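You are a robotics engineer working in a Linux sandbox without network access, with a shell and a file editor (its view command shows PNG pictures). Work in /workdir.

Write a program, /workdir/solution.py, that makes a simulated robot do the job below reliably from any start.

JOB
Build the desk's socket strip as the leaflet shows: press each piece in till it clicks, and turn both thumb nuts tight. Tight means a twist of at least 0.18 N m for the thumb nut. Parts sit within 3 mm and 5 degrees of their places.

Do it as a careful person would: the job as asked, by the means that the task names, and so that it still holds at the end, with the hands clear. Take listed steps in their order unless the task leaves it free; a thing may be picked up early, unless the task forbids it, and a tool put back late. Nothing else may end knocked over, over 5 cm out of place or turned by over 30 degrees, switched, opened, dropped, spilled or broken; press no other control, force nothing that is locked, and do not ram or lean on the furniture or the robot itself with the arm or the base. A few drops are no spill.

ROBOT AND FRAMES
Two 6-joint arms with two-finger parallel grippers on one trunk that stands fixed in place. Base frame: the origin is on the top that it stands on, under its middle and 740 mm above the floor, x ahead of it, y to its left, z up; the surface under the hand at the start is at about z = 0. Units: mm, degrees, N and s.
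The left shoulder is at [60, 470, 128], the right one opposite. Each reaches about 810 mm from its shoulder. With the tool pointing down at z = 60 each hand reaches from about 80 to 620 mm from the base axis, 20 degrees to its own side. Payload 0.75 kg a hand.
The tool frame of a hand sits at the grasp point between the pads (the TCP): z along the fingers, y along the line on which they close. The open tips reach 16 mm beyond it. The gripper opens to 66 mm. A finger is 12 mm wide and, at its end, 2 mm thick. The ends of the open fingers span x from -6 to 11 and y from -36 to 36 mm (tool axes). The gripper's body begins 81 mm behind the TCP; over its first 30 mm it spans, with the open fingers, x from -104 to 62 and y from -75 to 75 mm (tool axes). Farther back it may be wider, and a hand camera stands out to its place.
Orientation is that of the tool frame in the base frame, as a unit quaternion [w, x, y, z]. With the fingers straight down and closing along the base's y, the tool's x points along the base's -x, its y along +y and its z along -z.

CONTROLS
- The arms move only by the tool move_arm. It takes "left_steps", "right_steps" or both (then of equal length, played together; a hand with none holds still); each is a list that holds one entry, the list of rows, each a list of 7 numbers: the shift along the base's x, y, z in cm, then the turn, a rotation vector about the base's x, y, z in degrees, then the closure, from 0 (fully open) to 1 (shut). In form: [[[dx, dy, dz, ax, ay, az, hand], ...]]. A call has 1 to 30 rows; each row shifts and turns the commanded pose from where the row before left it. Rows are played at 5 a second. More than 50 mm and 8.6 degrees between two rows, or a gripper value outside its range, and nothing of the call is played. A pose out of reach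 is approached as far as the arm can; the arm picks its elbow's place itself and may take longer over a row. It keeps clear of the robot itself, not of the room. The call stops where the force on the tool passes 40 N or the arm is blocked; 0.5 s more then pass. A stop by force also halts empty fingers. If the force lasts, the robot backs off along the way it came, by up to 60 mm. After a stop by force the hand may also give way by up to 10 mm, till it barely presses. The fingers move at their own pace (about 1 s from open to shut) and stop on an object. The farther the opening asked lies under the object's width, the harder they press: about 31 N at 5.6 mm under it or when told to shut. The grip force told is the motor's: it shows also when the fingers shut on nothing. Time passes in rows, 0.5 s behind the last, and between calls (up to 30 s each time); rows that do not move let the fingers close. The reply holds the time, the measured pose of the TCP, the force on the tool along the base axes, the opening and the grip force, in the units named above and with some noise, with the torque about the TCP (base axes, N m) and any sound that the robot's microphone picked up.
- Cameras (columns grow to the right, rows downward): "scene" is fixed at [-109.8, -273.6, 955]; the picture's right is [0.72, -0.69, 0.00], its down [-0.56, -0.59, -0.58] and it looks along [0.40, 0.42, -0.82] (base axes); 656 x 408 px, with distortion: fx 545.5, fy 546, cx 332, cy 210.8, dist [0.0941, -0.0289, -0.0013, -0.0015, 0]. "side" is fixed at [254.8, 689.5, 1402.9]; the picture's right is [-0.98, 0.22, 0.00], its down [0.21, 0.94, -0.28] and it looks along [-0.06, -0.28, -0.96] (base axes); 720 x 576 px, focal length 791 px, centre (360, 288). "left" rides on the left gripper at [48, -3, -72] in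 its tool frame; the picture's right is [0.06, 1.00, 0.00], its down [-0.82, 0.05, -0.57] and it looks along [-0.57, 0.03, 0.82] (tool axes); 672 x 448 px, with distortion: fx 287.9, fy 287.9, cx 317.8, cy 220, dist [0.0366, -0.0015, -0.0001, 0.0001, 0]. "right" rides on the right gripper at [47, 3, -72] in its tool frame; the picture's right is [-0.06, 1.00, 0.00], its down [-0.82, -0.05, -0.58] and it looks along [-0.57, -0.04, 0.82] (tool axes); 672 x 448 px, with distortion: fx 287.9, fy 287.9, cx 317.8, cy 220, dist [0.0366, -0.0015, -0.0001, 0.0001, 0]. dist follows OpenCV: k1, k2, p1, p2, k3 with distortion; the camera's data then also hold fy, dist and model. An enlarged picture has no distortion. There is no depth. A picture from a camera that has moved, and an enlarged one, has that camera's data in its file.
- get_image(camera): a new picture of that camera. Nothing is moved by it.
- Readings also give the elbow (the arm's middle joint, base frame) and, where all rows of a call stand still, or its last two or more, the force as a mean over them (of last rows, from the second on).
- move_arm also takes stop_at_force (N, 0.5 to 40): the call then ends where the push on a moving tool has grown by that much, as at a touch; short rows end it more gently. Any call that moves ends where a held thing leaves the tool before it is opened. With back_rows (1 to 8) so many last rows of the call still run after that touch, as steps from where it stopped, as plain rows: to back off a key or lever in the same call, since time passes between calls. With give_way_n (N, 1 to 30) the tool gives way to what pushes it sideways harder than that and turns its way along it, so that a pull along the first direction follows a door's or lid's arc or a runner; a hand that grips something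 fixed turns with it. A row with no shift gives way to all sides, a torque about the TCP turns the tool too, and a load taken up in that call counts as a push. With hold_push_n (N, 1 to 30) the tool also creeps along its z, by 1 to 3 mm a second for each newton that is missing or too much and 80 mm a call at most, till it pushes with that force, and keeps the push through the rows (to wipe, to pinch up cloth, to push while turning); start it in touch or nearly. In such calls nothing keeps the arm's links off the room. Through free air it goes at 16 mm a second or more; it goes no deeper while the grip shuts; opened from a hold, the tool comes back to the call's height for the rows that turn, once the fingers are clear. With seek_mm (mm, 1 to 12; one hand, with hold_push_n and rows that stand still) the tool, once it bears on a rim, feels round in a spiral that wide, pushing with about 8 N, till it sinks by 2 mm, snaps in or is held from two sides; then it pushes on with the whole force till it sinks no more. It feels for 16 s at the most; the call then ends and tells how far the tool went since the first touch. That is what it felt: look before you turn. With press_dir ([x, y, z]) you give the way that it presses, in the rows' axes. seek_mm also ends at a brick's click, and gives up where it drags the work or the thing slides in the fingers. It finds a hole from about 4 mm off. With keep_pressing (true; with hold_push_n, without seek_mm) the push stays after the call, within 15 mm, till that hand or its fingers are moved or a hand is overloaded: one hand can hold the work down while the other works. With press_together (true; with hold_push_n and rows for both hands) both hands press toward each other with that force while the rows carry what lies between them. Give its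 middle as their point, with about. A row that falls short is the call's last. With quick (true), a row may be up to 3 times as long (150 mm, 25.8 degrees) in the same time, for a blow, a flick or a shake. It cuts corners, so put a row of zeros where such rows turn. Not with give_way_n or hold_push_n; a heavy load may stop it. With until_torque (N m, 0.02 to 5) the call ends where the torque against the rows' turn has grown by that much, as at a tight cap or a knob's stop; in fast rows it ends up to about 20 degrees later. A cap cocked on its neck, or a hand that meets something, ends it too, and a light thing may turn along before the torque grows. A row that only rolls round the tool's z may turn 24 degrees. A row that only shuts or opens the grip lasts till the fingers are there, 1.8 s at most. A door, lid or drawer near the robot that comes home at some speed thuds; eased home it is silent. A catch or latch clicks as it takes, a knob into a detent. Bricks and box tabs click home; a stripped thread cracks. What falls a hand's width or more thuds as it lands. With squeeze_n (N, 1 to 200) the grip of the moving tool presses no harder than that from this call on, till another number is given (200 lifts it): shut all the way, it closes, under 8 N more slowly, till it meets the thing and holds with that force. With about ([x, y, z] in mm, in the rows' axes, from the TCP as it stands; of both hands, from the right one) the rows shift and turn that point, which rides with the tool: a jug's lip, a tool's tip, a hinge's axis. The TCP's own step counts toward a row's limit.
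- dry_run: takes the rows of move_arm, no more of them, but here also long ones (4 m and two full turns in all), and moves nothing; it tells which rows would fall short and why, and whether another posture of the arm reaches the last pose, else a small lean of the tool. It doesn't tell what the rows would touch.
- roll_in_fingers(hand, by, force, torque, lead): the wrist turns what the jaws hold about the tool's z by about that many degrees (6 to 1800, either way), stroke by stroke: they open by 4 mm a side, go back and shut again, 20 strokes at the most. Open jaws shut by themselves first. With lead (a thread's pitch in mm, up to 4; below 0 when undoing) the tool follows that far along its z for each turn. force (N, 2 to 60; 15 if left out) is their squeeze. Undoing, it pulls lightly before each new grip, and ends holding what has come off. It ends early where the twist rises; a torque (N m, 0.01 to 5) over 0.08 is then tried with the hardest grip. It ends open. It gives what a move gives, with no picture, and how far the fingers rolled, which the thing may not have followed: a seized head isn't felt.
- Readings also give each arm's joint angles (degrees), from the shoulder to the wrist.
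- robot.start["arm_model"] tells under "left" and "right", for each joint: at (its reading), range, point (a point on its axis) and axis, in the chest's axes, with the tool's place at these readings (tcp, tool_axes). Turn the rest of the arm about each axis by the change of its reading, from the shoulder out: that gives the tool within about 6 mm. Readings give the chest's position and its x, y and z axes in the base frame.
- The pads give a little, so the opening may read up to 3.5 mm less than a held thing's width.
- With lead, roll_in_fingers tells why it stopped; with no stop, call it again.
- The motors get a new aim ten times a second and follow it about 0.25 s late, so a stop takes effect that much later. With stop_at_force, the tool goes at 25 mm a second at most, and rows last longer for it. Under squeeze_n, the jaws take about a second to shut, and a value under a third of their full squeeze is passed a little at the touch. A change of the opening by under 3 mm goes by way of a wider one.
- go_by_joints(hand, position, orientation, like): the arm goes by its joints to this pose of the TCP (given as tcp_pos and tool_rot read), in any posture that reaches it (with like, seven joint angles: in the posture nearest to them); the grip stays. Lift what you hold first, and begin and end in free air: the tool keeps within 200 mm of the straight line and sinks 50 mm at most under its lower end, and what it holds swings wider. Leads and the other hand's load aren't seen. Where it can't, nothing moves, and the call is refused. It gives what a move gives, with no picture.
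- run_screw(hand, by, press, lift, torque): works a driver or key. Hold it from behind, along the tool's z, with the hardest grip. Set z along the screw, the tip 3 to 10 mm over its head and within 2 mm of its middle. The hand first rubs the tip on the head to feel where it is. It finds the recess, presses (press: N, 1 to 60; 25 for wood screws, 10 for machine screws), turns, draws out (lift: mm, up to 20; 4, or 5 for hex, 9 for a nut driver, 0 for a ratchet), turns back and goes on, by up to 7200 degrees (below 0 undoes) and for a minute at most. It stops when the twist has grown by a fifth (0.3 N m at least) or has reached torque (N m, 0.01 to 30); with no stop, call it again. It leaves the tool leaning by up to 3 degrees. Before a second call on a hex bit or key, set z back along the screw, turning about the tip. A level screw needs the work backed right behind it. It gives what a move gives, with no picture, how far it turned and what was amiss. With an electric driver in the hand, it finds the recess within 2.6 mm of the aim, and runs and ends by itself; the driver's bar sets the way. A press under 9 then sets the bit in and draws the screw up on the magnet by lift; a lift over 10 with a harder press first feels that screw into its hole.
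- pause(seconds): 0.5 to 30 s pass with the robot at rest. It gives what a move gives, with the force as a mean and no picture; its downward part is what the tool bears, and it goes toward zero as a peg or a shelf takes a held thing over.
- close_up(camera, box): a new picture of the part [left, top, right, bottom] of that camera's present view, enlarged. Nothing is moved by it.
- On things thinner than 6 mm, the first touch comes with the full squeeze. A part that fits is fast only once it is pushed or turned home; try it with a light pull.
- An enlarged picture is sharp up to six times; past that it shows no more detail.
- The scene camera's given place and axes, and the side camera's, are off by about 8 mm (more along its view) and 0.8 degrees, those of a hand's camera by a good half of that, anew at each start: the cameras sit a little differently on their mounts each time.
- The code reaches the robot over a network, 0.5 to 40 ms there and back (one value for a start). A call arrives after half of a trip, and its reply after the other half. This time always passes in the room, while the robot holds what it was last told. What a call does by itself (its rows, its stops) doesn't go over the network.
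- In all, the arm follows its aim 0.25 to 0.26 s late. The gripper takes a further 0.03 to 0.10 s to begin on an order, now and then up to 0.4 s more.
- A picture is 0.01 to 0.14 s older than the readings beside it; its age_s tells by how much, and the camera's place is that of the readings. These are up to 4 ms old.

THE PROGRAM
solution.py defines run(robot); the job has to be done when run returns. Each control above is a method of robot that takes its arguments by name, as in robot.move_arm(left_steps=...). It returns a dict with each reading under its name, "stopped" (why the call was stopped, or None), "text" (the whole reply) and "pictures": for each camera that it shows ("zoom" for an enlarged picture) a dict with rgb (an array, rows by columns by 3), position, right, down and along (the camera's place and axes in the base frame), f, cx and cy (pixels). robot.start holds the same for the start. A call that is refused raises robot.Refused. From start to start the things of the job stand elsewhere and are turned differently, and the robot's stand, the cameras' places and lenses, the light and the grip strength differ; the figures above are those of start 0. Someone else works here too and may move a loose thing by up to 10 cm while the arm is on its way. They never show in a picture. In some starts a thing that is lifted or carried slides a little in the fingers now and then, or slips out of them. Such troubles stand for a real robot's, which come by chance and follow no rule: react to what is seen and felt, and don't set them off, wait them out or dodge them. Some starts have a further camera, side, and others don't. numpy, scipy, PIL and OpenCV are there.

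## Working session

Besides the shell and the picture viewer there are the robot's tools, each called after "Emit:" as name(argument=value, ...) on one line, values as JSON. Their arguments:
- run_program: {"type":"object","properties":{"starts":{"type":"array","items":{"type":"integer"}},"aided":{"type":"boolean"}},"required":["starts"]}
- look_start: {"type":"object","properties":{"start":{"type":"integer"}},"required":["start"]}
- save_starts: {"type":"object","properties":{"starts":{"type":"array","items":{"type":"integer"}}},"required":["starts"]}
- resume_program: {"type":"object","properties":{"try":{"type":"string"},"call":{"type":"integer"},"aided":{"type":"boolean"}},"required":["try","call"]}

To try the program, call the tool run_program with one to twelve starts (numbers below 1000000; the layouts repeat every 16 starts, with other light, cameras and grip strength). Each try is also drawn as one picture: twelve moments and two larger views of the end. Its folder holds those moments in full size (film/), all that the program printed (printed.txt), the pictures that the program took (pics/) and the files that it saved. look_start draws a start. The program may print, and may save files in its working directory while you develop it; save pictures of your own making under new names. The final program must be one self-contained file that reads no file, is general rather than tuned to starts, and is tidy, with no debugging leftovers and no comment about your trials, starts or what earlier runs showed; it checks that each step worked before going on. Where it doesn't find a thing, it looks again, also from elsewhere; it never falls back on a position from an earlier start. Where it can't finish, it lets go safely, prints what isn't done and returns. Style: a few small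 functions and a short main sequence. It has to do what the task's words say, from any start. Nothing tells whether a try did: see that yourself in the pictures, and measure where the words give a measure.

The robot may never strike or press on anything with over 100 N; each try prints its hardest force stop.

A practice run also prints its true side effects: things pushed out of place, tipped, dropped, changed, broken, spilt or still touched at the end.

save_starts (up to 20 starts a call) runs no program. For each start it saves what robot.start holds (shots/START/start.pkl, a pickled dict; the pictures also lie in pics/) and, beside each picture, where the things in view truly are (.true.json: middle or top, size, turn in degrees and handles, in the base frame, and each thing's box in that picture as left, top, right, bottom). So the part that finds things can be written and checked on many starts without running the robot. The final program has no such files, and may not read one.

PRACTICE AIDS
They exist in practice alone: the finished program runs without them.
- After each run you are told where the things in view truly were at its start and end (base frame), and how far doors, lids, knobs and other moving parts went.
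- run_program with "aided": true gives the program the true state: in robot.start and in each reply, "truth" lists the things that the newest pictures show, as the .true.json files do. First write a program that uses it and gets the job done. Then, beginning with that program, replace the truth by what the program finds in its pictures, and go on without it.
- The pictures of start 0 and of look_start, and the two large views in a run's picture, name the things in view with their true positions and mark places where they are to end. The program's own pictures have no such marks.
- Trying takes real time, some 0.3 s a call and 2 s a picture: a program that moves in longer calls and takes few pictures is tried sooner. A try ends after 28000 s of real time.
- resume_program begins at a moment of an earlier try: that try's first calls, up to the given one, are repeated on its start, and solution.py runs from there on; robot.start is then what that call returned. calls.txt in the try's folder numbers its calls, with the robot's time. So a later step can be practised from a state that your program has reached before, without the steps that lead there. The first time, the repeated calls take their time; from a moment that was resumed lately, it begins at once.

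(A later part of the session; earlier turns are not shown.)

```bash
cd /workdir; cat src/e_scene.py src/f_plan.py src/g_look.py
```

```text
# ---------------------------------------------------------------- where everything is

FLAT = spread(10, 10, 0.2, 0.1, 0.1, 4)  # the doubt about a thing newly seen on the table
LOOSE = spread(6, 6, 8, 5, 5, 5)  # and about one that may lie askew
STIRRED = spread(4, 4, 0, 0, 0, 3)  # how far a thing may have gone since it was last seen
TABLE = np.stack(np.meshgrid(np.arange(0, 720, 3.0), np.arange(-360, 660, 3.0)), -1)


def convincing(fit, expected=True):
    """Whether a fit shows its thing. Where the thing is expected, shade and glare may spoil its colour."""
    if fit is None:
        return False
    colour = fit.shaded if expected else fit.colour
    return fit.score > 0.45 and colour > (0.3 if expected and fit.score > 0.7 else 0.45) and fit.score + 0.4 * colour > 0.8


@lru_cache(None)
def stencil(thing, angle):
    """Weights over the table's cells: for the thing's footprint, and against a band around it."""
    half = int(thing.shape.radius / 3) + 7
    inside = np.zeros((2 * half + 1,) * 2, np.uint8)
    for corners in thing.shape.pieces:
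        outline = apply(turn("z", angle) @ thing.rests[0], corners)[:, :2] / 3 + half
        cv2.fillConvexPoly(inside, cv2.convexHull(np.int32(outline.round())), 1)
    around = abs(cv2.distanceTransform(1 - inside, cv2.DIST_L2, 3) - 3.5) < 2
    return np.float32(inside / inside.sum() - 0.9 * around / around.sum())


def likely_places(view, thing):
    """Where the view has patches of the thing's colour and size: how good each is, its x and y, and its turn."""
    grid = level(TABLE.reshape(-1, 2), min(thing.lying(thing.rests[0])[2, 3] * 1.5, 20))
    pixels = view.project(grid).reshape(TABLE.shape)
    suits = likeness(view.read(pixels), thing.colour) * ((pixels > 0) & (pixels < view.size)).all(2)
    for shape, at in view.blockers:
        for corners in shape.pieces:
            outline = view.onto(apply(at, corners), grid[0, 2])
            cv2.fillConvexPoly(suits, cv2.convexHull(np.int32((outline - TABLE[0, 0]) / 3)), 0)
    angles = range(0, 180, 5 if thing.long else 180)
    responses = np.array([cv2.filter2D(suits, -1, stencil(thing, angle)) for angle in angles])
    steepness = unit(view.camera[:3, 3] - grid)[:, 2].reshape(suits.shape)
    best = responses.max(0) * np.clip((steepness - 0.5) / 0.4, 0, 1)
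    for _ in range(3):
        _, value, _, (column, row) = cv2.minMaxLoc(best)
        if value > 0.12:
            yield value, *TABLE[row, column], angles[responses[:, row, column].argmax()]
        cv2.circle(best, (column, row), min(int(thing.shape.radius / 3) + 2, 15), 0, -1)


class Scene:
    """The things and both arms' errors, kept together in one Kalman filter that the pictures feed."""

    def __init__(self, robot):
        self.arms = [Arm(robot, "left"), Arm(robot, "right")]
        self.active, self.surveys, self.oriented = None, 0, False
        self.trough, self.block = Thing("trough", trough_shape(), "slate"), Thing("block", block_shape(), "wood")
        self.parts = job_parts()
        self.things = [self.block, self.trough] + self.parts
        self.fixtures = [(robot_shape(), np.eye(4))]
        self.unknown = [(unknown_room(), np.eye(4))]
        self.slots = {arm: slice(18 * k, 18 * k + 18) for k, arm in enumerate(self.arms)}
        self.slots.update({thing: slice(36 + 6 * k, 42 + 6 * k) for k, thing in enumerate(self.things)})
        self.doubt = np.zeros((36 + 6 * len(self.things),) * 2)
        for arm in self.arms:
            self.doubt[self.slots[arm], self.slots[arm]] = Arm.DOUBT

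    def obstacles(self, *but):
        return self.fixtures + [(thing.shape, thing.pose) for thing in self.things
                                if thing.pose is not None and thing not in but]

    def spare_room(self, thing, points):
        return np.min([shape.distance(apply(inv(at), points)) for shape, at in self.obstacles(thing)], axis=0)

    def perch(self, thing, x, y):
        """About where the middle of a thing is that fell at this place."""
        column = np.array([x, y, 0]) + np.outer(range(0, 100, 4), UP)
        return column[(np.minimum(self.spare_room(thing, column), column[:, 2]) > min(thing.shape.radius / 2, 18)).argmax()]

    def neighbours(self, thing):
        return [other for other in self.things if other.pose is not None and other is not thing
                and other.shape.distance(apply(inv(other.pose), thing.pose[:3, 3])) < 70]

    def put(self, thing, at, doubt=FLAT):
        """Starts anew with where a thing is."""
        slot = self.slots[thing]
        self.doubt[slot], self.doubt[:, slot] = 0, 0
        self.doubt[slot, slot], thing.pose, thing.missing = doubt, at, False

    def settle(self, part):
        """Makes a fitted part one with the trough."""
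        self.trough.shape.add(part.shape, part.seat)
        part.seats[:] = [other for other in part.seats if norm((other - part.seat)[:2, 3]) > 5]
        part.pose, part.missing, part.fitted = None, False, True

    def snap(self, arm, points=None):
        """A view from the arm's camera, enlarged on the given points."""
        arm.mounted = arm.mounted or arm.gap > 65 and arm.find_mount()
        view = View(*arm.photograph(None if points is None else apply(inv(arm.tool), points)))
        view.arm, view.joints, view.in_tool, view.gap = arm, arm.joints, view.camera, round(arm.gap) - 1
        if arm.table_tone is None:
            self.face(view, None)
            grid = level(TABLE[::5, ::5].reshape(-1, 2), 0)
            arm.table_tone = np.median(view.read(view.project(grid[view.sees(grid)]))[0], axis=0)
        view.tone -= arm.table_tone
        return view

    def face(self, view, thing):
        """Brings the view's camera up to date, and lists what may hide the thing from it."""
        arm = view.arm
        if arm.last_look is not view.joints:
            kept = np.ones(len(self.doubt))
            slack = np.arange(12, 18) + self.slots[arm].start
            kept[slack] = np.exp(-0.05 - norm(view.joints - arm.last_look) / 40)
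            self.doubt *= np.outer(kept, kept)
            self.doubt[slack, slack] += (1 - kept[slack] ** 2) * np.diag(Arm.DOUBT)[12:]
            arm.errors[12:] *= kept[slack]
            arm.last_look = view.joints
        view.tool = arm.tool_at(view.joints)
        view.camera = view.tool @ view.in_tool
        view.blockers = self.obstacles(thing) + [(fingers(view.gap), view.tool)]
        if arm.held not in (None, thing):
            view.blockers.append((arm.held.shape, view.tool @ inv(arm.grasp)))

    def relation(self, view, place, thing=None):
        """How the filter's numbers move a thing at this place, as the view's camera sees it."""
        carry = np.eye(6)
        carry[:3, 3:] = np.radians(np.cross(np.eye(3), place - view.tool[:3, 3])).T
        relation = np.zeros((6, len(self.doubt)))
        relation[:, self.slots[view.arm]] = -carry @ view.arm.effects(view.joints)
        if thing:
            relation[:, self.slots[thing]] = np.eye(6)
        return relation

    def learn(self, view, thing, fit):
        """Takes in a fit. One that disagrees with the filter means that the thing has moved."""
        slot, relation = self.slots[thing], self.relation(view, thing.pose[:3, 3], thing)
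        seen = step_to(fit.pose, thing.pose)
        evidence = (fit.weight + inv(fit.doubt)) @ seen
        for moved in (0.003, 1):
            self.doubt[slot, slot] += moved * STIRRED
            prior = relation @ self.doubt @ relation.T
            posterior = inv(fit.weight + inv(prior))
            if evidence @ (seen - posterior @ evidence) < 12:
                break
        gain = self.doubt @ relation.T @ inv(prior)
        change = gain @ posterior @ evidence
        self.doubt -= gain @ (prior - posterior) @ gain.T
        self.doubt = (self.doubt + self.doubt.T) / 2
        for each in self.arms:
            each.errors += change[self.slots[each]]
        for each in self.things:
            if each.pose is not None:
                each.pose = nudge(each.pose, change[self.slots[each]])

    def track(self, view, thing):
        """Looks for a thing where it was. Tells whether it is there, or None if the view cannot show it."""
        self.face(view, thing)
        points, _, share = edges_seen(view, thing.shape, thing.pose)
        if (len(points) < 25 if thing.long else share < 0.6) or view.pixel(apply(thing.pose, points)).mean() > 1.8:
            return None
        relation = self.relation(view, thing.pose[:3, 3], thing)
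        doubt = relation @ self.doubt @ relation.T + STIRRED
        span = min(2 * doubt[5, 5] ** 0.5, 12) * (thing.turns <= 4 or 20 < tilt(thing.pose) < 160)
        angles = np.linspace(-span, span, 2 * int(span * thing.shape.radius / 300) + 1 + 2 * (span > 0))
        guesses = np.array([nudge(thing.pose, [0, 0, 0, 0, 0, angle]) for angle in sorted(angles, key=abs)])
        fits = [locate(view, thing.shape, guesses @ each, doubt) for each in thing.lookalikes()]
        fit = max(filter(convincing, fits), key=lambda fit: (fit.merit + 0.4 * (fit is fits[0])) * fit.size, default=None)
        if not fit:
            thing.missing = thing.missing or bool(share > 0.8)
            return False
        if fit is not fits[0]:
            self.put(thing, fit.guess, LOOSE if thing.tumbled else FLAT)
        thing.missing = False
        thing.lights, thing.merit = thing.lights + [fit.light], thing.merit + fit.merit
        self.learn(view, thing, fit)
        return True

    def fits_near(self, view, thing, x, y, angle):
        """Fits of the thing, lying on the table near this place."""
        self.face(view, thing)
        relation = self.relation(view, np.array([x, y, 0]))
        doubt = relation @ self.doubt @ relation.T + spread(7, 7, 0.2, 0.1, 0.1, 5)
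        for rest in thing.rests if thing.tumbled else thing.rests[:1]:
            angles = np.arange(0, 360 / (1 if 45 < tilt(rest) < 135 else thing.turns), 7.5)
            if thing.long:
                angles = angle + np.arange(-4, 5, 2)
            yield locate(view, thing.shape, shift(x, y) @ turn("z", angles) @ thing.lying(rest), doubt)

    def sightings(self, thing, views):
        """Fits of a thing all over the views: flat on the table, and if it fell, askew or on top of other things.

        Each comes with its view, and with the pose and the doubt to go on from.
        """
        places, tried = [], []
        for view in views:
            self.face(view, thing)
            places += [(value, view, place) for value, *place in likely_places(view, thing)]
        for _, view, place in sorted(places, key=lambda item: -item[0]):
            if len(tried) < 10 and sum(norm(np.subtract(place[:2], other)) < 30 for other in tried) < 2:
                tried.append(place[:2])
                yield from ((fit, view, fit.guess, FLAT) for fit in self.fits_near(view, thing, *place) if fit)
        if thing.tumbled and thing.pose is not None:
            along = [] if thing.long else apply(self.trough.pose, between([-210, 0, 0], [210, 0, 0], 60))[:, :2]
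            for x, y in sorted([thing.pose[:2, 3], *tried[:3], *along], key=lambda xy: norm(xy - thing.pose[:2, 3]))[:7]:
                spot = self.perch(thing, x, y)
                view = min(views, key=lambda view: norm(view.project(spot) - view.centre) + 200 * view.pixel(spot[None])[0])
                self.face(view, thing)
                fit = locate(view, thing.shape, pose(place=spot) @ thing.any_way(), spread(25, 25, 12, 8, 8, 8), 8)
                if fit:
                    fit.merit -= 0.5
                    yield fit, view, fit.pose, LOOSE

    def confirm(self, thing, at, doubt, views):
        """Puts a thing at a pose. Gives how many more views show it there than not."""
        self.put(thing, at, doubt)
        thing.lights, thing.merit = [], 0
        votes = [self.track(view, thing) for view in views[:None if thing.long else 5]]
        thing.missing = False
        return votes.count(True) - votes.count(False) if self.spare_room(thing, thing.pose[None, :3, 3]) > -2 else -1

    def regain_trough(self, views):
        """Looks for the trough where it was, and failing that for one with about its heading nearby."""
        trough, last = self.trough, self.trough.pose
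        if self.confirm(trough, last, FLAT, views) >= 0:
            return True
        for view in views:
            self.face(view, trough)
            fit = locate(view, trough.shape, last @ turn("z", np.arange(-30, 31, 2)), spread(50, 50, 0.2, 0.1, 0.1, 2))
            if convincing(fit) and self.confirm(trough, fit.pose, FLAT, views) > 1:
                return True
        trough.pose, trough.missing = last, True
        return False

    def find(self, thing, views):
        """Looks all over the views for a thing. It counts as found if most of those that show the place agree."""
        if thing is self.trough and self.oriented:
            return self.regain_trough(views)
        last, found = thing.pose, []
        for fit, *details in self.sightings(thing, views):
            ruled_out = sum(norm(fit.pose[:3, 3] - place) < 20 for place in thing.refuted) > 1
            if convincing(fit, expected=False) and fit.share > 0.65 and not ruled_out:
                found.append((fit, *details))
                if min(fit.score, fit.colour) > 0.8 and fit.share > 0.9 and not thing.tumbled:
                    break
        for fit, view, at, doubt in sorted(found, key=lambda item: -item[0].merit)[:4]:
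            views = sorted(views, key=lambda other: (other is not view, -edges_seen(other, thing.shape, at)[2]))
            if self.confirm(thing, at, doubt, views) > (-1 if min(fit.score, fit.colour) > 0.8 and doubt is FLAT else 0):
                return True
        thing.pose, thing.missing = last, True
        return False

    def study(self, thing, views):
        """Works out from close views how a thing lies that may have landed in any way. Tells whether they show it."""
        last, guesses, trials = thing.pose, [], []
        for view in views:
            guesses += [(fit.merit + 1, fit.guess, FLAT) for fit in self.fits_near(view, thing, *last[:2, 3], 0) if fit]
            fit = locate(view, thing.shape, pose(place=last[:3, 3]) @ thing.any_way(), 2 * LOOSE, 8)
            guesses += [(fit.merit, fit.pose, LOOSE)] if fit else []
        for _, at, doubt in sorted(guesses, key=lambda guess: -guess[0])[:6]:
            if self.confirm(thing, at, doubt, views) > 0:
                points = apply(thing.pose, np.r_[thing.shape.corners, thing.shape.edges[:, :3]])
                unsupported = abs(np.minimum(self.spare_room(thing, points), points[:, 2]).min())
                trials.append((thing.merit + 2 * (doubt is FLAT) - max(unsupported - 3, 0) / 2, thing.pose, doubt))
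        thing.pose = last
        return bool(trials) and self.confirm(thing, *max(trials, key=lambda trial: trial[0])[1:], views) > 0


# ---------------------------------------------------------------- moving without touching anything

def room(scene, arm, tools, gap, ignoring=(), load=None):
    """For each tool pose, how far the hand, the forearm and the points `load` stay from everything else."""
    balls = hand_balls(round(gap))
    if load is not None:
        balls = np.r_[balls, level(load, 0)]
    frames = arm.chain(arm.solve(tools))
    elbow, wrist = frames[2][:, None, :3, 3], frames[4][:, None, :3, 3]
    forearm = wrist + np.linspace(0.2, 1, 7)[:, None] * (elbow - wrist)
    points = np.concatenate([apply(tools, balls[:, :3]), forearm], 1)
    radii = np.r_[balls[:, 3], [32] * 7] + np.zeros(points.shape[:2])
    free = np.minimum(points[..., 2] - radii + 1, 40)
    for shape, at in scene.obstacles(*ignoring) + scene.unknown:
        corners = apply(at, shape.corners)
        reach = radii[..., None] + 40
        near = ((points > corners.min(0) - reach) & (points < corners.max(0) + reach)).all(2)
        if near.any():
            free[near] = np.minimum(free[near], shape.distance(apply(inv(at), points[near])) - radii[near])
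    jutting = [0, 6, 10, 13, 14]
    own = norm(points[:, jutting, None] - forearm[:, None], axis=3) - radii[:, jutting, None] - 25
    return np.minimum(free.min(1), own.min((1, 2)))


def load_points(part, grasp):
    """Points on a held part's edges, in the tool frame."""
    return apply(inv(grasp), np.r_[part.shape.corners, part.shape.edges[::4, :3]])


def raised(arm, tool, height, pull):
    """The posture with the tool lifted to a height, and drawn toward the shoulder as far as that needs."""
    inward = unit((arm.shoulder - tool[:3, 3]) * [1, 1, 0])
    for extra in range(0, 200, 20):
        joints = arm.joints_for(pose(place=inward * (pull + extra) + UP * max(height - tool[2, 3], 0)) @ tool)
        if joints[2] > 12:
            break
    return np.clip(joints, arm.LIMITS[0] - 4, arm.LIMITS[1] + 4)


def sweep_through(arm, stops):
    """Postures, one a row, that ease from each stop to the next."""
    path = []
    for start, end in zip(stops, stops[1:]):
        step = step_to(arm.chain(end)[5], arm.chain(start)[5])
        count = 1.4 * max(norm(step[:3]) / 38, norm(step[3:]) / 7.5, abs(end - start).max() / 9)
        if count > 0.05:
            shares = (1 - np.cos(np.linspace(0, np.pi, int(count) + 3)[1:])) / 2
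            path += list(start + shares[:, None] * (end - start))
    return np.array(path or stops[-1:])


def travel(scene, arm, goal):
    """Takes the tool to a pose in free air, on the lowest way that keeps clear of everything."""
    load = load_points(arm.held, arm.grasp) if arm.held else None
    start, end, best = arm.tool, arm.joints_for(goal), (-np.inf, None)
    for height, pull in [(0, 0)] + [(height, pull) for pull in (0, 80) for height in (90, 120, 160, 220, 300)]:
        stops = [arm.joints, raised(arm, start, height, pull), raised(arm, goal, height, pull), end]
        path = sweep_through(arm, stops if height else stops[::3])
        checked = np.linspace(np.r_[[arm.joints], path[:-1]], path, 2, endpoint=False, axis=1).reshape(-1, 6)
        tools = np.array([arm.tool_at(joints) for joints in [*checked, end]])
        free = room(scene, arm, tools, max(arm.gap, 66 * (1 - arm.closure)), [arm.held], load)
        need = [free[k] + 0.15 * norm(tools[:, :3, 3] - tools[k, :3, 3], axis=1) - 2 for k in (0, -1)]
        spare = (free - np.minimum(np.minimum(*need), 18)).min()
        best = max(best, (spare, path), key=lambda option: option[0])
        if spare >= 0:
            break
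    if best[0] < -8:
        raise Trouble(f"there is no clear way for the {arm.side} hand")
    arm.follow(best[1])


def park(scene, arm):
    """Takes the arm out of the way, over to its own side."""
    goal = pose(place=arm.shoulder + [250, 0, 130]) @ turn("y", 180)
    if norm(goal[:3, 3] - arm.tool[:3, 3]) > 40:
        travel(scene, arm, goal)


def take_turn(scene, arm):
    scene.active = arm
    for other in scene.arms:
        if other is not arm:
            park(scene, other)


def view_from(scene, arm, target, eyes, wide=None, points=None):
    """A picture of the target from the first of these places that the camera can get to, or None.

    Its long side is laid along `wide` where possible, and it is enlarged on `points`, if these are given.
    """
    ray = pose(place=arm.lens.camera[:3, 3]) @ turn("y", -18)
    for eye in eyes:
        x, y, z = unit(np.subtract(target, eye))
        aimed = pose(place=eye) @ turn("z", np.degrees(np.arctan2(y, x))) @ turn("y", np.degrees(np.arccos(z)))
        tools = aimed @ turn("z", np.arange(0, 360, 15)) @ inv(ray)
        cost = arm.ease(tools) + abs(arm.solve(tools) - arm.joints).max(1) / 40
        cost += 0 if wide is None else 12 * (1 - (tools[:, :3, 1] @ wide) ** 2)
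        cost[room(scene, arm, tools, 66) < 20] = np.inf
        if np.isfinite(cost.min()):
            take_turn(scene, arm)
            if not arm.held and room(scene, arm, arm.tool[None], 66) > 3:
                arm.grip(66, wait=False)
            travel(scene, arm, tools[cost.argmin()])
            return scene.snap(arm, points)
    return None


# ---------------------------------------------------------------- looking for things

def overview(scene):
    """Pictures of the whole table from both hands, each time from somewhat other places."""
    views, aside = [], (0, 50, -50)[scene.surveys % 3]
    scene.surveys += 1
    for arm, lanes in zip(scene.arms[::-1], ((-110,), (130, 420))):
        spots = [(x, y + aside, (0, 1, 0)) for y in lanes for x in (310, 130, 520)[::1 if y < 300 else -1]]
        for x, y, wide in spots + [(300, lanes[0] + 115, (1, 0, 0))]:
            over = np.clip(x + aside, 190, 400), y if wide[1] else arm.shoulder[1] / 2
            eyes = [(over[0] + dx, over[1] + dy, z) for z in (420, 380, 340) for dx in (0, 40, -40) for dy in (0, 60, -60)]
            views.append(view_from(scene, arm, (x, y, 0), eyes, wide))
    return [view for view in views if view]


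def leaflet_offset(scene, views):
    """How far left of the block the middle of the big leaflet is. Its paper is bluer than the table."""
    offsets, paper, seen = np.arange(-200, 750, 3), 0, 0
    slope = scene.block.pose[:3, 3] + [(161 + 0.65 * z, y, z) for y in offsets for z in range(26, 98, 12)]
    for view in views:
        scene.face(view, None)
        shown = view.sees(slope).reshape(len(offsets), -1)
        paper += (shown * np.clip(-view.read(view.project(slope))[0, :, 2], 0, 0.07).reshape(shown.shape)).sum(1)
        seen += shown.sum(1)
    return offsets[np.convolve(paper / np.maximum(seen, 1), np.repeat([-1, 1, -1], [10, 141, 10]), "same").argmax()]


def take_stock(scene, views):
    """Finds what is missing, the long and the brightly coloured things first."""
    order = "block trough frame red green blue yellow switch grey socket black white nut orange".split()
    for thing in sorted(scene.things, key=lambda thing: [word in thing.name for word in order].index(True)):
        if thing.missing and scene.find(thing, views) and thing is scene.block and scene.unknown:
            scene.fixtures.append((furniture_shape(leaflet_offset(scene, views)), pose(place=thing.pose[:3, 3])))
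            scene.unknown = []
    for dark, pale in (scene.parts[1:3], scene.parts[:-3:-1]):  # these pairs differ mainly in how light they are
        if not any(part.missing or part.pose is None for part in (dark, pale)) and np.median(dark.lights) > np.median(pale.lights):
            for part, at, lights in ((dark, pale.pose, pale.lights), (pale, dark.pose, dark.lights)):
                scene.put(part, at)
                part.lights = lights


def nearest_first(scene, place):
    return sorted(scene.arms, key=lambda arm: norm(arm.shoulder - place) - 150 * (arm is scene.active))


def look_around(scene, thing, height, size=None):
    """Views from three sides of where a thing was last, enlarged on a cube of this size if one is given."""
    place, views = thing.pose[:3, 3], []
    points = place + np.r_[level(rect(size, size), -size / 2), level(rect(size, size), size / 2)] if size else None
    for bearing in np.array([0, 120, 240]) + 50 * (scene.surveys + len(thing.refuted)):
        eyes = [place + apply(turn("z", bearing + off), [out, 0, up])[0]
                for out, up in ((130, height), (60, height + 20), (60, height + 70)) for off in (0, 40, -40)]
        tries = (view_from(scene, arm, place, eyes, points=points) for arm in nearest_first(scene, place))
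        views.append(next(filter(None, tries), None))
    return [view for view in views if view]


def search(scene, thing):
    """Looks for a thing: around where it was last, and failing that all over the table. If it fell, looks closer."""
    last = thing.pose
    views = [] if last is None else look_around(scene, thing, 255)
    if not (views and scene.find(thing, views)):
        take_stock(scene, overview(scene))
    if thing.missing:
        thing.tumbled, thing.refuted = thing in scene.parts, []
        raise Trouble(f"the {thing.name} was not found")
    if thing.tumbled and not thing.long and not scene.study(thing, look_around(scene, thing, 150, 90)):
        thing.refute()
        thing.pose = last


def find_yellow_end(scene):
    """Turns the trough's frame so that its x points away from the yellow mark."""
    trough, mark = scene.trough, np.array([[x, -29.3, z] for x in range(-178, -154, 4) for z in (-2, 1, 4)])
    for away, height in ((110, 190), (150, 150), (80, 230)):
        ways = [np.eye(4), turn("z", 180)]
        for way in sorted(ways, key=lambda way: apply(trough.pose @ way, mark)[0, 0]):
            target = apply(trough.pose @ way, mark.mean(0))[0]
            eyes = apply(trough.pose @ way, [(x, -29 - away, height) for x in (-140, -100, -180, -40)])
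            views = (view_from(scene, arm, target, eyes) for arm in nearest_first(scene, target))
            view = next(filter(None, views), None)
            if view and scene.track(view, trough):
                scene.face(view, trough)
                points = apply(trough.pose @ way, mark)
                if (likeness(view.read(view.project(points))[0], "yellow") * view.sees(points)).mean() > 0.35:
                    trough.pose, scene.oriented = trough.pose @ way, True
                    return
    raise Trouble("the trough's yellow mark was not seen")
```

```bash
cd /workdir; cat src/h_grasp.py src/i_work.py
```

```text
# ---------------------------------------------------------------- choosing grasps

HOVER = shift(z=45)
RELAY = 14  # the cost of putting a part down and gripping it anew


def reach_cost(arm, tools):
    cost = np.full(tools.shape[:-2], np.inf)
    near = (tilt(tools) > 110) & (norm(tools[..., :3, 3] - arm.shoulder, axis=-1) < 820)
    cost[near] = arm.ease(tools[near]) + arm.ease(HOVER @ tools[near]) / 3
    return cost


def grip_cost(scene, arm, part, tools, gaps):
    """How awkward and how cramped it is to be at a part with these tool poses and openings."""
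    cost, gaps = reach_cost(arm, tools), np.minimum(gaps, 66) + np.zeros(tools.shape[:-2])
    for gap in np.unique(gaps[np.isfinite(cost)]):
        chosen = np.isfinite(cost) & (gaps == gap)
        free = room(scene, arm, tools[chosen], gap, [part])
        cost[chosen] += np.select([free > 0.5, free > -2], [6 * np.exp(-abs(free) / 3), 35], np.inf)
    return cost


def blindness(arm, part, grasps):
    """The cost of grasps from which the camera sees a tall part end on, or its seat edge on."""
    slant = np.degrees(np.arccos(-grasps[:, 2, :3] @ unit(PAD - arm.lens.camera[:3, 3])))
    return (part.shape.radius / 13) ** 2 * np.exp(-(slant / 15) ** 2) + 8 * (slant > 82)


def seat_options(scene, arm, part, grasps, widths):
    """For each grasp, the cost of its best free seat, and that seat in the trough's frame."""
    seats = np.concatenate([seat @ part.twins for seat in part.seats])
    tools = (scene.trough.pose @ seats)[:, None] @ grasps
    upright = 180 - tilt(grasps) <= part.lean + 4
    cost = np.full(tools.shape[:2], np.inf)
    cost[:, upright] = grip_cost(scene, arm, part, tools[:, upright], widths[upright] + 6)
    cost += ((180 - tilt(tools)) / 35) ** 2 + blindness(arm, part, grasps) * part.clicks
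    return cost.min(0), seats[cost.argmin(0)]


def leaning(tools):
    """A quick guess at the cost of holding the tool like this close to the table."""
    return ((180 - tilt(tools)) / 20) ** 2 + 30 * abs(tools[..., 2, 1]) + np.where(tilt(tools) < 118, np.inf, 0)


def relay_guess(part, onward):
    """For each grasp, about what it costs to put the part down and go on from there."""
    tools = np.array(part.rests)[:, None, None] @ part.twins[:, None] @ part.grasps
    return RELAY + (leaning(tools).min(1) + onward.min(1, keepdims=True)).min(0)


def stopovers(scene, part):
    """For each way that a part can lie, free places to put it down and what it would cost to go on from them."""
    grid = level(np.mgrid[120:480:30, -190:570:30].reshape(2, -1).T + [0, scene.block.pose[1, 3]], 8)
    free, spots = scene.spare_room(part, grid), []
    for index in np.argsort(-free):
        if not spots or free[index] > min(part.shape.radius, 40) + 12 and norm(grid[index] - spots, axis=1).min() > 55:
            spots.append(grid[index])
    poses = np.array([[shift(x, y) @ turn("z", angle) @ part.lying(rest) for x, y, _ in spots for angle in range(0, 360, 30)]
                      for rest in part.rests])
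    onward = 100 + norm(poses[..., :3, 3] - scene.trough.pose[:3, 3], axis=2) / 20
    seating = [seat_options(scene, arm, part, part.grasps, part.widths)[0] for arm in scene.arms]
    for rest, lying, costs in zip(part.rests, poses, onward):
        for arm, seat_cost in zip(scene.arms, seating):
            cost = np.minimum(seat_cost, relay_guess(part, onward) + 5) + 3 * part.ranks
            for index in np.argsort(cost + leaning(rest @ part.grasps))[:32]:
                tools = lying @ part.grasps[index]
                better = reach_cost(arm, tools) + cost[index] < costs - 1
                taken = grip_cost(scene, arm, part, tools[better], part.widths[index] + 14) + cost[index]
                costs[better] = np.minimum(costs[better], taken)
    cramped = 12 * np.exp((30 - scene.spare_room(part, poses[0, :, :3, 3])) / 25)
    return poses, onward + cramped + 4 * (abs(poses - poses[0])[..., 2, 2] > 0.5)


def stopover_option(scene, arm, part, grasp, width, poses, onward):
    """The cost of the best stopover for a grasp, and the part's pose there."""
    poses = poses @ part.twins[leaning(poses[:, :1] @ part.twins @ grasp).argmin(1), None]
    best = np.arange(len(poses))[:, None], np.argsort(reach_cost(arm, poses @ grasp) + onward)[:, :16]
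    cost = grip_cost(scene, arm, part, poses[best] @ grasp, width + 14) + onward[best] + RELAY
    return cost.min(), poses[best].reshape(-1, 4, 4)[cost.argmin()]


def choose_grasp(scene, part):
    """The arm, and the number of its grasp, that bring the part to its seat with the least trouble."""
    taking = np.max([[grip_cost(scene, arm, part, part.pose @ part.grasps, part.widths + opening) + 3 * part.ranks
                      + 2 * (arm is not scene.active) for arm in scene.arms] for opening in (14, 2)], axis=0)
    totals = taking.copy()
    for arm, total, able in zip(scene.arms, totals, np.isfinite(taking)):
        total[able] += seat_options(scene, arm, part, part.grasps[able], part.widths[able])[0]
    if totals.min() > RELAY + 14:
        poses, onward = stopovers(scene, part)
        for arm, total, cost, hope in zip(scene.arms, totals, taking, taking + relay_guess(part, onward)):
            for index in np.argsort(hope)[:min(np.isfinite(hope).sum(), 24)]:
                relay = stopover_option(scene, arm, part, part.grasps[index], part.widths[index], poses, onward)[0]
                total[index] = min(total[index], cost[index] + relay)
    if np.isinf(totals.min()):
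        part.refute(tumbled=True)
        raise Trouble(f"neither hand can get at the {part.name}")
    side, index = np.unravel_index(totals.argmin(), totals.shape)
    return scene.arms[side], index


# ---------------------------------------------------------------- handling the parts

def sight(scene, view, thing, in_view=True):
    """Brings up to date where a thing is. It has to be at its place, and as a rule in the view."""
    seen = scene.track(view, thing)
    if not seen and (in_view or seen is not None):
        thing.refute()
        raise Trouble(f"the {thing.name} is not where it was")


def rise(arm, height=45):
    goal = shift(z=height) @ arm.tool
    for _ in range(3):
        if arm.tool[2, 3] < min(goal[2, 3] - height / 3, 130):
            arm.glide(goal)


def fetch(scene, part):
    """Picks a part up, unless a close look at it calls for a new plan."""
    part.tries += 1
    if part.tries % 4 == 0:
        return part.refute(tumbled=True)
    arm, index = choose_grasp(scene, part)
    grasp, width = part.grasps[index], part.widths[index]
    shunned = part.tries * (norm((part.grasps - grasp)[:, :3, :3], axis=(1, 2)) < 0.6)
    part.ranks += shunned  # if this try fails, the next is made another way
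    take_turn(scene, arm)
    arm.grip(width + 14, wait=False)
    travel(scene, arm, HOVER @ part.pose @ grasp)
    for heights in ((25, 6), (3, 0)):
        planned, outline = part.pose, part.shape.corners + 30 * unit(part.shape.corners)
        view = scene.snap(arm, None if heights[1] else apply(planned, outline))
        sight(scene, view, part)
        for other in scene.neighbours(part) if heights[1] else ():
            scene.track(view, other)
        miss = step_to(part.pose, planned)
        if norm(miss[:3]) > 8 or norm(miss[3:]) > 16 or room(scene, arm, part.pose[None] @ grasp, arm.gap, [part]) < -3:
            return None if heights[1] else rise(arm)
        if heights[1]:
            arm.glide(*[shift(z=height) @ part.pose @ grasp for height in heights])
    arm.inch(part.pose @ grasp, 1)
    arm.grip(0)
    if abs(arm.gap + 1.5 - width) > 4:
        raise Trouble(f"the fingers did not close on the {part.name}")
    arm.held, arm.grasp, arm.width, arm.pickup, arm.misses = part, grasp, width, arm.tool, 0
    part.pose, part.tries, part.refuted, part.ranks = None, 0, [], part.ranks - shunned
    rise(arm)


def check_hold(scene, arm):
    """Measures how the part sits in the fingers. Gives the view that was used."""
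    part, view = arm.held, scene.snap(arm)
    scene.face(view, part)
    axes = np.kron(np.eye(2), view.tool[:3, :3])
    for slide, angles in ((3, (0, -6, 6)), (8, range(-48, 49, 6))):
        slid = view.tool @ pose(place=PAD) @ turn("y", angles) @ pose(place=-PAD) @ inv(arm.grasp)
        fit = locate(view, part.shape, slid, axes @ spread(slide, 0.6, slide, 1, 3, 1) @ axes.T)
        if convincing(fit) and arm.gap > arm.width - 6:
            arm.grasp = inv(fit.pose) @ view.tool
            return view
    arm.misses += 1
    raise Trouble(f"the {part.name} does not sit in the fingers as it should")


def let_go(scene, arm, opening):
    part = arm.held
    scene.put(part, arm.tool @ inv(arm.grasp), spread(2, 2, 2, 2, 2, 2))
    arm.held = None
    arm.grip(arm.width + opening)
    rise(arm)


def set_down(scene, arm, at):
    part = arm.held
    travel(scene, arm, shift(z=25) @ at @ arm.grasp)
    check_hold(scene, arm)
    arm.glide(shift(z=4) @ at @ arm.grasp, pace=6)
    arm.press(2)
    let_go(scene, arm, 14)
    scene.put(part, at, spread(2, 2, 0.2, 0.1, 0.1, 2))
    part.tumbled = part.tumbled or abs(at[2, 2] - part.rests[0][2, 2]) > 0.5


def put_back(scene, arm):
    """Lowers the held part to where it was taken from, however it sits in the fingers."""
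    part = arm.held
    travel(scene, arm, HOVER @ arm.pickup)
    arm.glide(shift(z=18) @ arm.pickup)
    arm.press(2)
    let_go(scene, arm, 14)
    part.missing = part.tumbled = True


def deliver(scene, arm):
    """Takes the held part to its seat, or to a stopover if the grasp does not suit the seat."""
    part = arm.held
    take_turn(scene, arm)
    if arm.misses < 3:
        check_hold(scene, arm)
        (cost,), (seat,) = seat_options(scene, arm, part, arm.grasp[None], np.array([arm.width]))
        if cost > RELAY + 8:
            other_cost, at = stopover_option(scene, arm, part, arm.grasp, arm.width, *stopovers(scene, part))
            if other_cost < cost:
                return set_down(scene, arm, at)
        if np.isfinite(cost):
            return install(scene, arm, seat)
    put_back(scene, arm)


# ---------------------------------------------------------------- fitting the parts

NUT_GRASP = shift(z=13) @ turn("x", 180)  # once the nut is down, the fingertips just clear the face frame


def line_up(scene, arm, seat):
    """Brings the held part to just above the mouth of its seat."""
    part, trough = arm.held, scene.trough
    travel(scene, arm, trough.pose @ shift(z=part.entry + 24) @ seat @ arm.grasp)
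    for height, move in ((12, arm.glide), (5, arm.inch), (2, arm.inch)):
        sight(scene, check_hold(scene, arm), trough, in_view=height < 12)
        if 180 - tilt(seat @ arm.grasp) > part.lean + 8:
            raise Trouble(f"the {part.name} has slid in the fingers")
        move(trough.pose @ shift(z=part.entry + height) @ seat @ arm.grasp)


def press_in(scene, arm, seat):
    """Presses the held part into its seat and checks that it has gone in."""
    part, trough, clicks = arm.held, scene.trough, arm.clicks

    def inside():
        return step_to(arm.tool @ inv(arm.grasp), trough.pose @ seat)[2] < part.entry * (0.5 if part.clicks else 0.75)

    arm.inch(trough.pose @ shift(z=part.entry - 5) @ seat @ arm.grasp, 1.5)
    arm.press(5)
    if part.clicks or not inside():
        arm.press(15 if part.clicks else 8, seek_mm=3 + arm.misses)
    if arm.clicks <= clicks:
        scene.track(check_hold(scene, arm), trough)
        if not inside():
            arm.misses += 1
            raise Trouble(f"the {part.name} did not go in")


def install(scene, arm, seat):
    part = arm.held
    line_up(scene, arm, seat)
    press_in(scene, arm, seat)
    part.seat, part.turned = seat, 0
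    let_go(scene, arm, 8)
    if part.name == "thumb nut" and height_in_seat(scene, part) > part.entry:
        part.seat = None
        raise Trouble("the thumb nut is not on its stud")


def hover_over(scene, part, grasps, gap):
    """Takes the better placed hand to above the best of these poses in the trough's frame, and gives both."""
    tools = shift(z=4) @ scene.trough.pose @ grasps
    costs = np.array([grip_cost(scene, arm, part, tools, gap) + 2 * (arm is not scene.active) for arm in scene.arms])
    if np.isinf(costs.min()):
        raise Trouble(f"neither hand can get onto the {part.name}")
    side, index = np.unravel_index(costs.argmin(), costs.shape)
    arm = scene.arms[side]
    take_turn(scene, arm)
    arm.grip(gap, wait=False)
    travel(scene, arm, shift(z=22) @ tools[index])
    return arm, grasps[index]


def come_down(scene, arm, grasp):
    """Lowers the hand to a pose in the trough's frame."""
    arm.glide(shift(z=5) @ scene.trough.pose @ grasp, pace=5)
    arm.inch(scene.trough.pose @ grasp, 1)


def push_home(scene, part, force):
    """Pushes on the top of a part in its seat with the fingertips."""
    top = part.seat @ shift(z=part.shape.pieces[0][:, 2].max() + 3)
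    grasps = np.concatenate([top @ part.twins @ turn("y", 180 + lean) @ shift(-PAD[0], 0, -16) for lean in (0, -15, 15)])
    arm, grasp = hover_over(scene, part, grasps, part.span)
    raised_by = 0 if part.fitted else np.clip(step_to(part.pose, scene.trough.pose @ part.seat)[2], 0, part.entry)
    sight(scene, scene.snap(arm), scene.trough)
    come_down(scene, arm, shift(z=raised_by) @ grasp)
    arm.press(8)
    arm.press(force)
    rise(arm)


def clicks_owing(scene):
    return sum(part.clicks and part.seat is not None for part in scene.parts) - sum(arm.clicks for arm in scene.arms)


def latch(scene, part):
    """While a click is owing, pushes on the part, and once that is down on its neighbours, which may have sprung out."""
    seated = sorted((each for each in scene.parts if each.clicks and each.seat is not None),
                    key=lambda each: norm(each.seat[:3, 3] - part.seat[:3, 3]))
    for each, force in [(part, 24)] + [(each, 30) for each in seated[:3]]:
        if clicks_owing(scene) > 0 and (each is part or height_in_seat(scene, part) < 2.5):
            attempt(scene, push_home, each, force)
    return clicks_owing(scene) <= 0


def grip_nut(scene, arm, nut):
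    """Takes a new grip on a nut with the wrist wound back. Gives how far the nut stands up, as seen and as reckoned."""
    arm.roll(-162 - arm.joints[5], 22)
    arm.roll(12, 6)
    heights = [height_in_seat(scene, nut), max(7 - nut.turned / 360, 0)]
    height, (x, y) = max(np.mean(heights, where=np.isfinite(heights)), 0), (inv(scene.trough.pose) @ arm.tool)[:2, 0]
    come_down(scene, arm, pose(place=nut.seat[:3, 3] + height * UP) @ turn("z", np.degrees(np.arctan2(y, x))) @ NUT_GRASP)
    arm.grip(0)
    if abs(arm.gap + 1.5 - nut.widths[0]) > 2.5:
        if np.isinf(heights[0]) and (arm.gap < 15 or not nut.turned):
            nut.seat = None
        raise Trouble("the fingers did not close on the thumb nut")
    return height


def stroke(scene, arm, nut):
    """Turns a nut on by one sweep of the wrist, slowly once it resists. Gives the twist that it bore when down.

    A nut that resists while it still stands high has caught askew, and is turned back.
    """
    height, twists = grip_nut(scene, arm, nut), [0]
    if not arm.roll(265, 12, until_torque=0.2) and arm.twist < 0.16:
        nut.turned += 265
    elif height > 3:
        arm.roll(-166 - arm.joints[5], 8)
    else:
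        while len(twists) < 17 and twists[-1] < TWIST:
            arm.roll(2.5, 3)
            twists.append(arm.twist)
    arm.grip(40)
    rise(arm, 27)
    return max(twists)


def tighten(scene, nut):
    """Runs a nut down its stud till it bears the full twist, or nearly that if the fingers keep slipping."""
    arm, _ = hover_over(scene, nut, nut.seat @ nut.twins @ NUT_GRASP, 40)
    if not any(stroke(scene, arm, nut) >= TWIST * (1 if count < 11 else 0.8) for count in range(15)):
        raise Trouble("the thumb nut is not tight yet")
    rise(arm)


def height_in_seat(scene, part):
    """Measures in a picture how far a part stands up from its seat; infinite if it is not there."""
    view = scene.snap(scene.active)
    sight(scene, view, scene.trough)
    scene.face(view, part)
    guesses = [scene.trough.pose @ shift(z=height) @ part.seat for height in range(0, part.entry, 4)]
    fit = locate(view, part.shape, guesses, spread(0.5, 0.5, 3, 1, 1, 1))
    if not convincing(fit):
        part.missing = part.tumbled = True
        return np.inf
    scene.put(part, fit.pose, spread(2, 2, 2, 2, 2, 2))
    return step_to(fit.pose, guesses[0])[2]


def fasten(scene, part):
    """Makes a part fast that stands in its seat."""
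    fast = part.clicks and latch(scene, part)
    if part.name == "thumb nut":
        tighten(scene, part)
        fast = True
    if height_in_seat(scene, part) > 2.5 and not fast:
        part.seat = None
        raise Trouble(f"the {part.name} is not down in its seat")
    scene.settle(part)
    scene.active.clicks += clicks_owing(scene)


# ---------------------------------------------------------------- the job

def recover(scene, arm):
    """After trouble: notes a lost part, lets go of anything gripped by mistake and lifts the hand."""
    arm.send([np.zeros(6)] * 2)
    if arm.held and arm.gap < arm.width - 6:
        part, arm.held = arm.held, None
        at = arm.tool @ inv(arm.grasp)
        scene.put(part, pose(at[:3, :3], scene.perch(part, *at[:2, 3])))
        part.missing = part.tumbled = True
    if not arm.held and arm.closure == 1:
        arm.grip(arm.gap + 10)
    rise(arm)


def next_step(scene, part):
    holders = [arm for arm in scene.arms if arm.held]
    if scene.unknown or scene.trough.missing:
        search(scene, scene.block if scene.unknown else scene.trough)
    elif not scene.oriented:
        find_yellow_end(scene)
    elif holders:
        deliver(scene, holders[0])
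    elif part.seat is not None:
        fasten(scene, part)
    elif part.missing:
        search(scene, part)
    else:
        fetch(scene, part)


def attempt(scene, action, *arguments):
    """Does an action, and gets the hand clear if it goes wrong. Tells whether it went well."""
    try:
        action(scene, *arguments)
        return True
    except (Trouble, scene.arms[0].robot.Refused) as trouble:
        print(f"Trouble: {trouble}.")
        if action is not recover and scene.active:
            attempt(scene, recover, scene.active)
        return False


def fit_part(scene, part):
    patience = 40
    while patience > 0 and not part.fitted:
        patience -= 1 if attempt(scene, next_step, part) else 3
    return part.fitted


def run(robot):
    scene = Scene(robot)
    finished = all(fit_part(scene, part) for part in scene.parts)
    for arm in scene.arms:
        if arm.held:
            attempt(scene, put_back, arm)
        attempt(scene, park, arm)
    left = ", ".join(part.name for part in scene.parts if not part.fitted)
    print("The socket strip is built." if finished else f"Not fitted: {left}.")
```

```bash
cd /workdir; cat dev/dbg.py; cat dev/lg.sh; cat dev/t57.py; cat dev/replay.py; cat dev/sub.py; cat dev/cfg.py; cat dev/build.sh
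```

```text
# ---- development only
import pickle, time, traceback, sys
np.set_printoptions(suppress=True, linewidth=200, precision=1)
cv2.setNumThreads(1)
LOG = open('log.txt', 'w'); CUR = {}
def log(*a): print(*a, file=LOG, flush=True)
def brief(r, side, twist=False):
    other = 'right' if side == 'left' else 'left'
    return ' | '.join(l for l in r['text'].split('\n') if not l.startswith(other) and not any(k in l for k in ('tcp_pos', 'tool_rot', 'joint', 'elbow', 'chest', 'contact_force', 'stops so far', 'finger_force', 'wrist_torque' if not twist else 'XX'))).replace('; the commanded pose is now the measured one', '').replace(' (the readings are from after the stop)', '').replace(side + '_', '').replace(f'the {side} tool went since the first touch', 'went').replace('it sank and bears again, or is held from two sides', 'sank').replace(f' ({side} hand)', '')
class Recorder:
    def __init__(s, robot):
        s.robot, s.start, s.Refused, s.n, s.t = robot, robot.start, robot.Refused, 0, 0
        s.f = open('calls.pkl', 'wb'); pickle.dump({k: v for k, v in robot.start.items()}, s.f)
    def __getattr__(s, name):
        def call(**kw):
            r = getattr(s.robot, name)(**kw); s.n += 1; s.t = r.get('t', s.t)
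            slim = dict(r); slim['pictures'] = {k: {**p, 'rgb': cv2.imencode('.png', p['rgb'])[1]} for k, p in r.get('pictures', {}).items()}
            pickle.dump((name, kw, slim), s.f); s.f.flush()
            if name != 'close_up' and (r.get('stopped') or 'heard' in r or kw.get('hold_push_n', 0) > 1 or name != 'move_arm'):
                log(f'  #{s.n}', {k: v for k, v in kw.items() if k in ('hold_push_n', 'seek_mm', 'until_torque')} or '', brief(r, kw.get('hand') or ('left' if 'left_steps' in kw else 'right'), 'until_torque' in kw))
            return r
        return call
def state_of(o, memo):
    if id(o) in memo: return memo[id(o)]
    if isinstance(o, Recorder): return ('@robot',)
    if isinstance(o, (Scene, Arm, Thing, Shape, View)):
        memo[id(o)] = r = ['@obj', type(o).__name__, {}]
        r[2].update({k: state_of(v, memo) for k, v in o.__dict__.items() if k != 'tone'}); return r
    if isinstance(o, dict): return ('@dict', [(state_of(k, memo), state_of(v, memo)) for k, v in o.items()])
    if type(o) in (list, tuple):
        memo[id(o)] = r = ['@' + type(o).__name__, []]; r[1] += [state_of(v, memo) for v in o]; return r
    return o
def object_of(o, memo):
    if not isinstance(o, (list, tuple)): return o
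    if id(o) in memo: return memo[id(o)]
    if o[0] == '@robot': return CUR['robot']
    if o[0] == '@dict': return {object_of(k, memo): object_of(v, memo) for k, v in o[1]}
    if o[0] == '@obj':
        memo[id(o)] = r = object.__new__(globals()[o[1]]); r.__dict__.update({k: object_of(v, memo) for k, v in o[2].items()}); return r
    if o[0] == '@tuple': return tuple(object_of(v, memo) for v in o[1])
    memo[id(o)] = r = []; r += [object_of(v, memo) for v in o[1]]; return r
def checkpoint(scene):
    pickle.dump(state_of(scene, {}), open(f"cp{CUR['robot'].n}.pkl", 'wb'))
def show(view, items, name):
    im = (255 * np.clip(np.exp(view.tone[..., :1] + np.dstack([-view.tone[..., 2] * 2 / 3, view.tone[..., 2] / 3 - view.tone[..., 1] / 2, view.tone[..., 2] / 3 + view.tone[..., 1] / 2])) * .5, 0, 1) ** .7).astype(np.uint8).copy()
    for (sh, T), col in zip(items, ((255, 0, 255), (0, 255, 255), (255, 255, 0))):
        for u in view.project(apply(T, edges_seen(view, sh, T)[0])): cv2.circle(im, tuple((u * 16).astype(int)), 10, col, -1, cv2.LINE_AA, 4)
    cv2.imwrite(name, im, [cv2.IMWRITE_JPEG_QUALITY, 85])
_locate = locate
def locate(view, shape, guesses, doubt, tries=3):
    f = _locate(view, shape, guesses, doubt, tries)
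    if not CUR.get('quiet') and f and f.score and hasattr(view, 'arm'):
        CUR['k'] = CUR.get('k', 0) + 1; name = f"f{CUR['robot'].n:03d}_{CUR['k']}.jpg"; show(view, [(shape, f.pose)], name)
        who = [t.name for t in CUR['scene'].things if t.shape is shape][0]
        log(f'     {name} {who} s{f.score:.2f} c{f.colour:.2f} sh{f.share:.2f} m{f.merit:.1f}', step_to(f.pose, guesses[0]))
    return f
def where(t): return f'{t.name} ' + ('?' if t.pose is None else f'{t.pose[:3, 3]} yaw {np.degrees(np.arctan2(t.pose[1, 0], t.pose[0, 0])):.0f} tilt {tilt(t.pose):.0f}') + ' MISSING' * bool(t.missing)
_find = Scene.find
def find(self, thing, views, *a):
    CUR['quiet'] = 1; r = _find(self, thing, views, *a); CUR['quiet'] = 0; log('  find', where(thing)); return r
Scene.find = find
_study = Scene.study
def study(self, thing, views):
    CUR['quiet'] = 1; r = _study(self, thing, views); CUR['quiet'] = 0; log('  study', r, where(thing), round(thing.merit, 1))
    for k, view in enumerate(views): self.face(view, thing); show(view, [(thing.shape, thing.pose)], f"s{CUR['robot'].n:03d}_{k}.jpg")
    return r
Scene.study = study
def trace(name, after=None):
    inner = globals()[name]
    def outer(scene, *a):
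        log(f" {name} #{CUR['robot'].n} t={CUR['robot'].t}", *[x.side if isinstance(x, Arm) else where(x) for x in a if isinstance(x, (Arm, Thing))])
        try: r = inner(scene, *a)
        except Exception as e:
            if not hasattr(e, 'told'): e.told = 1; log(f"!! #{CUR['robot'].n}", repr(e))
            raise
        if after: log('   ->', after(scene, r, *a))
        return r
    globals()[name] = outer
for name in 'search set_down put_back push_home tighten recover find_yellow_end'.split(): trace(name)
trace('fetch', lambda s, r, p: [(a.side, 'width', a.width, 'gap', a.gap, 'lean', round(180 - tilt(a.tool))) for a in s.arms if a.held])
trace('line_up', lambda s, r, a, seat: (step_to(inv(s.trough.pose) @ a.tool @ inv(a.grasp), seat), 'lean', round(180 - tilt(a.tool))))
trace('press_in', lambda s, r, a, seat: (step_to(inv(s.trough.pose) @ a.tool @ inv(a.grasp), seat), 'clicks', a.clicks))
trace('height_in_seat', lambda s, r, p: ('sits', p.name, round(r, 1), step_to(inv(s.trough.pose) @ p.pose, p.seat)))
trace('grip_nut', lambda s, r, a, n: ('height', round(r, 1), 'gap', a.gap))
trace('stroke', lambda s, r, a, n, *x: (round(r, 2), s.trough.pose[:2, 3]))
_next = next_step
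def next_step(scene, part):
    CUR['scene'] = scene; checkpoint(scene); log(f"== cp{CUR['robot'].n} cpu={time.process_time():.0f} {part.name}")
    if UPTO and scene.parts.index(part) >= UPTO: part.fitted = True; return
    _next(scene, part)
def patch(scene):
    for t in scene.things: t.refuted = getattr(t, 'refuted', []); t.merit = 0; t.tumbled = getattr(t, 'tumbled', getattr(t, 'dropped', False))
    for old, new in zip(scene.parts, job_parts()):
        for k, v in new.__dict__.items():
            if k not in ('pose', 'missing', 'tumbled', 'lights', 'refuted', 'seat', 'seats', 'fitted', 'turned', 'merit') or not hasattr(old, k): setattr(old, k, v)
    scene.trough.shape = trough_shape(); scene.fixtures[0] = robot_shape(), np.eye(4)
    for p in scene.parts:
        if p.fitted: scene.trough.shape.add(p.shape, p.seat)
    for arm in scene.arms:
        if CUR['robot']: arm.take({**CUR['robot'].start, 'heard': None})
        if not hasattr(arm, 'clicks'): arm.clicks = sum(p.clicks and p.fitted for p in scene.parts) * (arm is scene.active)
_run, _Scene = run, Scene
def run(robot):
    CUR['robot'] = robot = Recorder(robot)
    if RESUME:
        robot.n = int(RESUME.split('cp')[-1][:-4]); scene = object_of(pickle.load(open(RESUME, 'rb')), {})
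        patch(scene)
        Scene.__init__ = lambda self, robot: self.__dict__.update(scene.__dict__)
    try: _run(robot)
    except Exception: log(traceback.format_exc()); raise
    log('END', robot.n, robot.t)
#!/bin/sh
# usage: lg.sh folder from to   (call numbers)
awk -v a=$2 -v b=$3 '/^== cp/{n=substr($2,3)+0} n>=a&&n<=b' /workdir/runs/$1/log.txt | sed 's/np.float64//; s/\.jpg//; s/  */ /g; s/\[ /[/g; s/ module//; s/yellow network //; s/the commanded pose is now the measured one//' | cut -c1-${4:-170}
# refits logged pictures with other minimum edge widths
from replay import replay
import numpy as np, sys
def hook(G,who,view,shape,guesses,doubt,f,n):
    if not f or who in('trough','block'): return
    if 'alt' not in G:
        src=open('/workdir/src/c_vis.py').read(); G['alt']=[]
        for w in ('0.3','0.4'):
            H=dict(G); exec(src.replace('np.maximum(0.2, 1.3','np.maximum(%s, 1.3'%w),H); G['alt'].append(H['locate'])
    fs=[L(view,shape,guesses,doubt) for L in G['alt']]
    print(n,who[:14],'px %.2f'%view.pixel(f.pose[None,:3,3])[0],'N',len(G['edges_seen'](view,shape,f.pose)[0]),['%.2f'%x.score for x in [f]+fs],np.round(G['step_to'](fs[0].pose,f.pose),2)[:3],np.round(G['step_to'](fs[1].pose,f.pose),2)[:3])
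replay(sys.argv[1],int(sys.argv[2]),int(sys.argv[3]),hook)
# replays a recorded try from a checkpoint through that try's own program; hook(G,name,view,shape,guesses,doubt,fit,n) sees each locate
import sys,os,pickle; sys.path.insert(0,'/workdir/dev'); from load import calls,unpack
def replay(folder,cp,end,hook):
    os.makedirs('/tmp/w',exist_ok=True); os.chdir('/tmp/w'); G={}
    exec(compile(open(f'/workdir/runs/{folder}/solution.py').read(),'solution.py','exec'),G)
    first=int(G['RESUME'].split('cp')[-1][:-4]) if G['RESUME'] else 0
    G['RESUME']=f'/workdir/runs/{folder}/cp{cp}.pkl'; G['checkpoint']=lambda s:None; G['show']=lambda *a:None; G['print']=lambda *a,**k:None
    class R:
        class Refused(Exception): pass
        def __init__(s): s.start,s.L=calls(folder); s.n=cp
        def __getattr__(s,name):
            def c(**kw):
                if s.n>=end or s.n-first>=len(s.L): raise SystemExit
                assert s.L[s.n-first][0]==name,(s.n,name); s.n+=1
                return unpack(s.L[s.n-1-first][2])
            return c
    r=R(); inner=G['locate']
    def locate(view,shape,guesses,doubt,tries=3):
        f=inner(view,shape,guesses,doubt,tries)
        who=[t.name for t in G['CUR']['scene'].things if t.shape is shape]
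        if who: hook(G,who[0],view,shape,guesses,doubt,f,r.n)
        return f
    G['locate']=locate
    try: G['run'](r)
    except SystemExit: pass
    return G
def sub(f,a,b):
    f=f if '/' in f else '/workdir/src/'+f.replace('.py','')+'.py'
    s=open(f).read(); assert s.count(a)==1,(f,a,s.count(a)); open(f,'w').write(s.replace(a,b))
def swap(f,name,new):
    import re
    f='/workdir/src/'+f.replace('.py','')+'.py'; s=open(f).read(); m=re.search(r'^( *)def '+name+r'\(.*?(?=^(?:\1def |\1@|def |class |# ---|[A-Z@])|\Z)',s,re.S|re.M); assert m,name
    tail=m[0][len(m[0].rstrip('\n')):]; open(f,'w').write(s[:m.start()]+(new.strip('\n')+tail if new else '')+s[m.end():])
RESUME=None; UPTO=None
DROPS=lambda index: RNG.random() < 0.3
#!/bin/sh
# usage: build.sh [extra files]
cd /workdir; cat src/[a-y]_*.py > solution.py; for f in "$@"; do cat $f >> solution.py; done; python3 -m py_compile solution.py && wc -l solution.py
```

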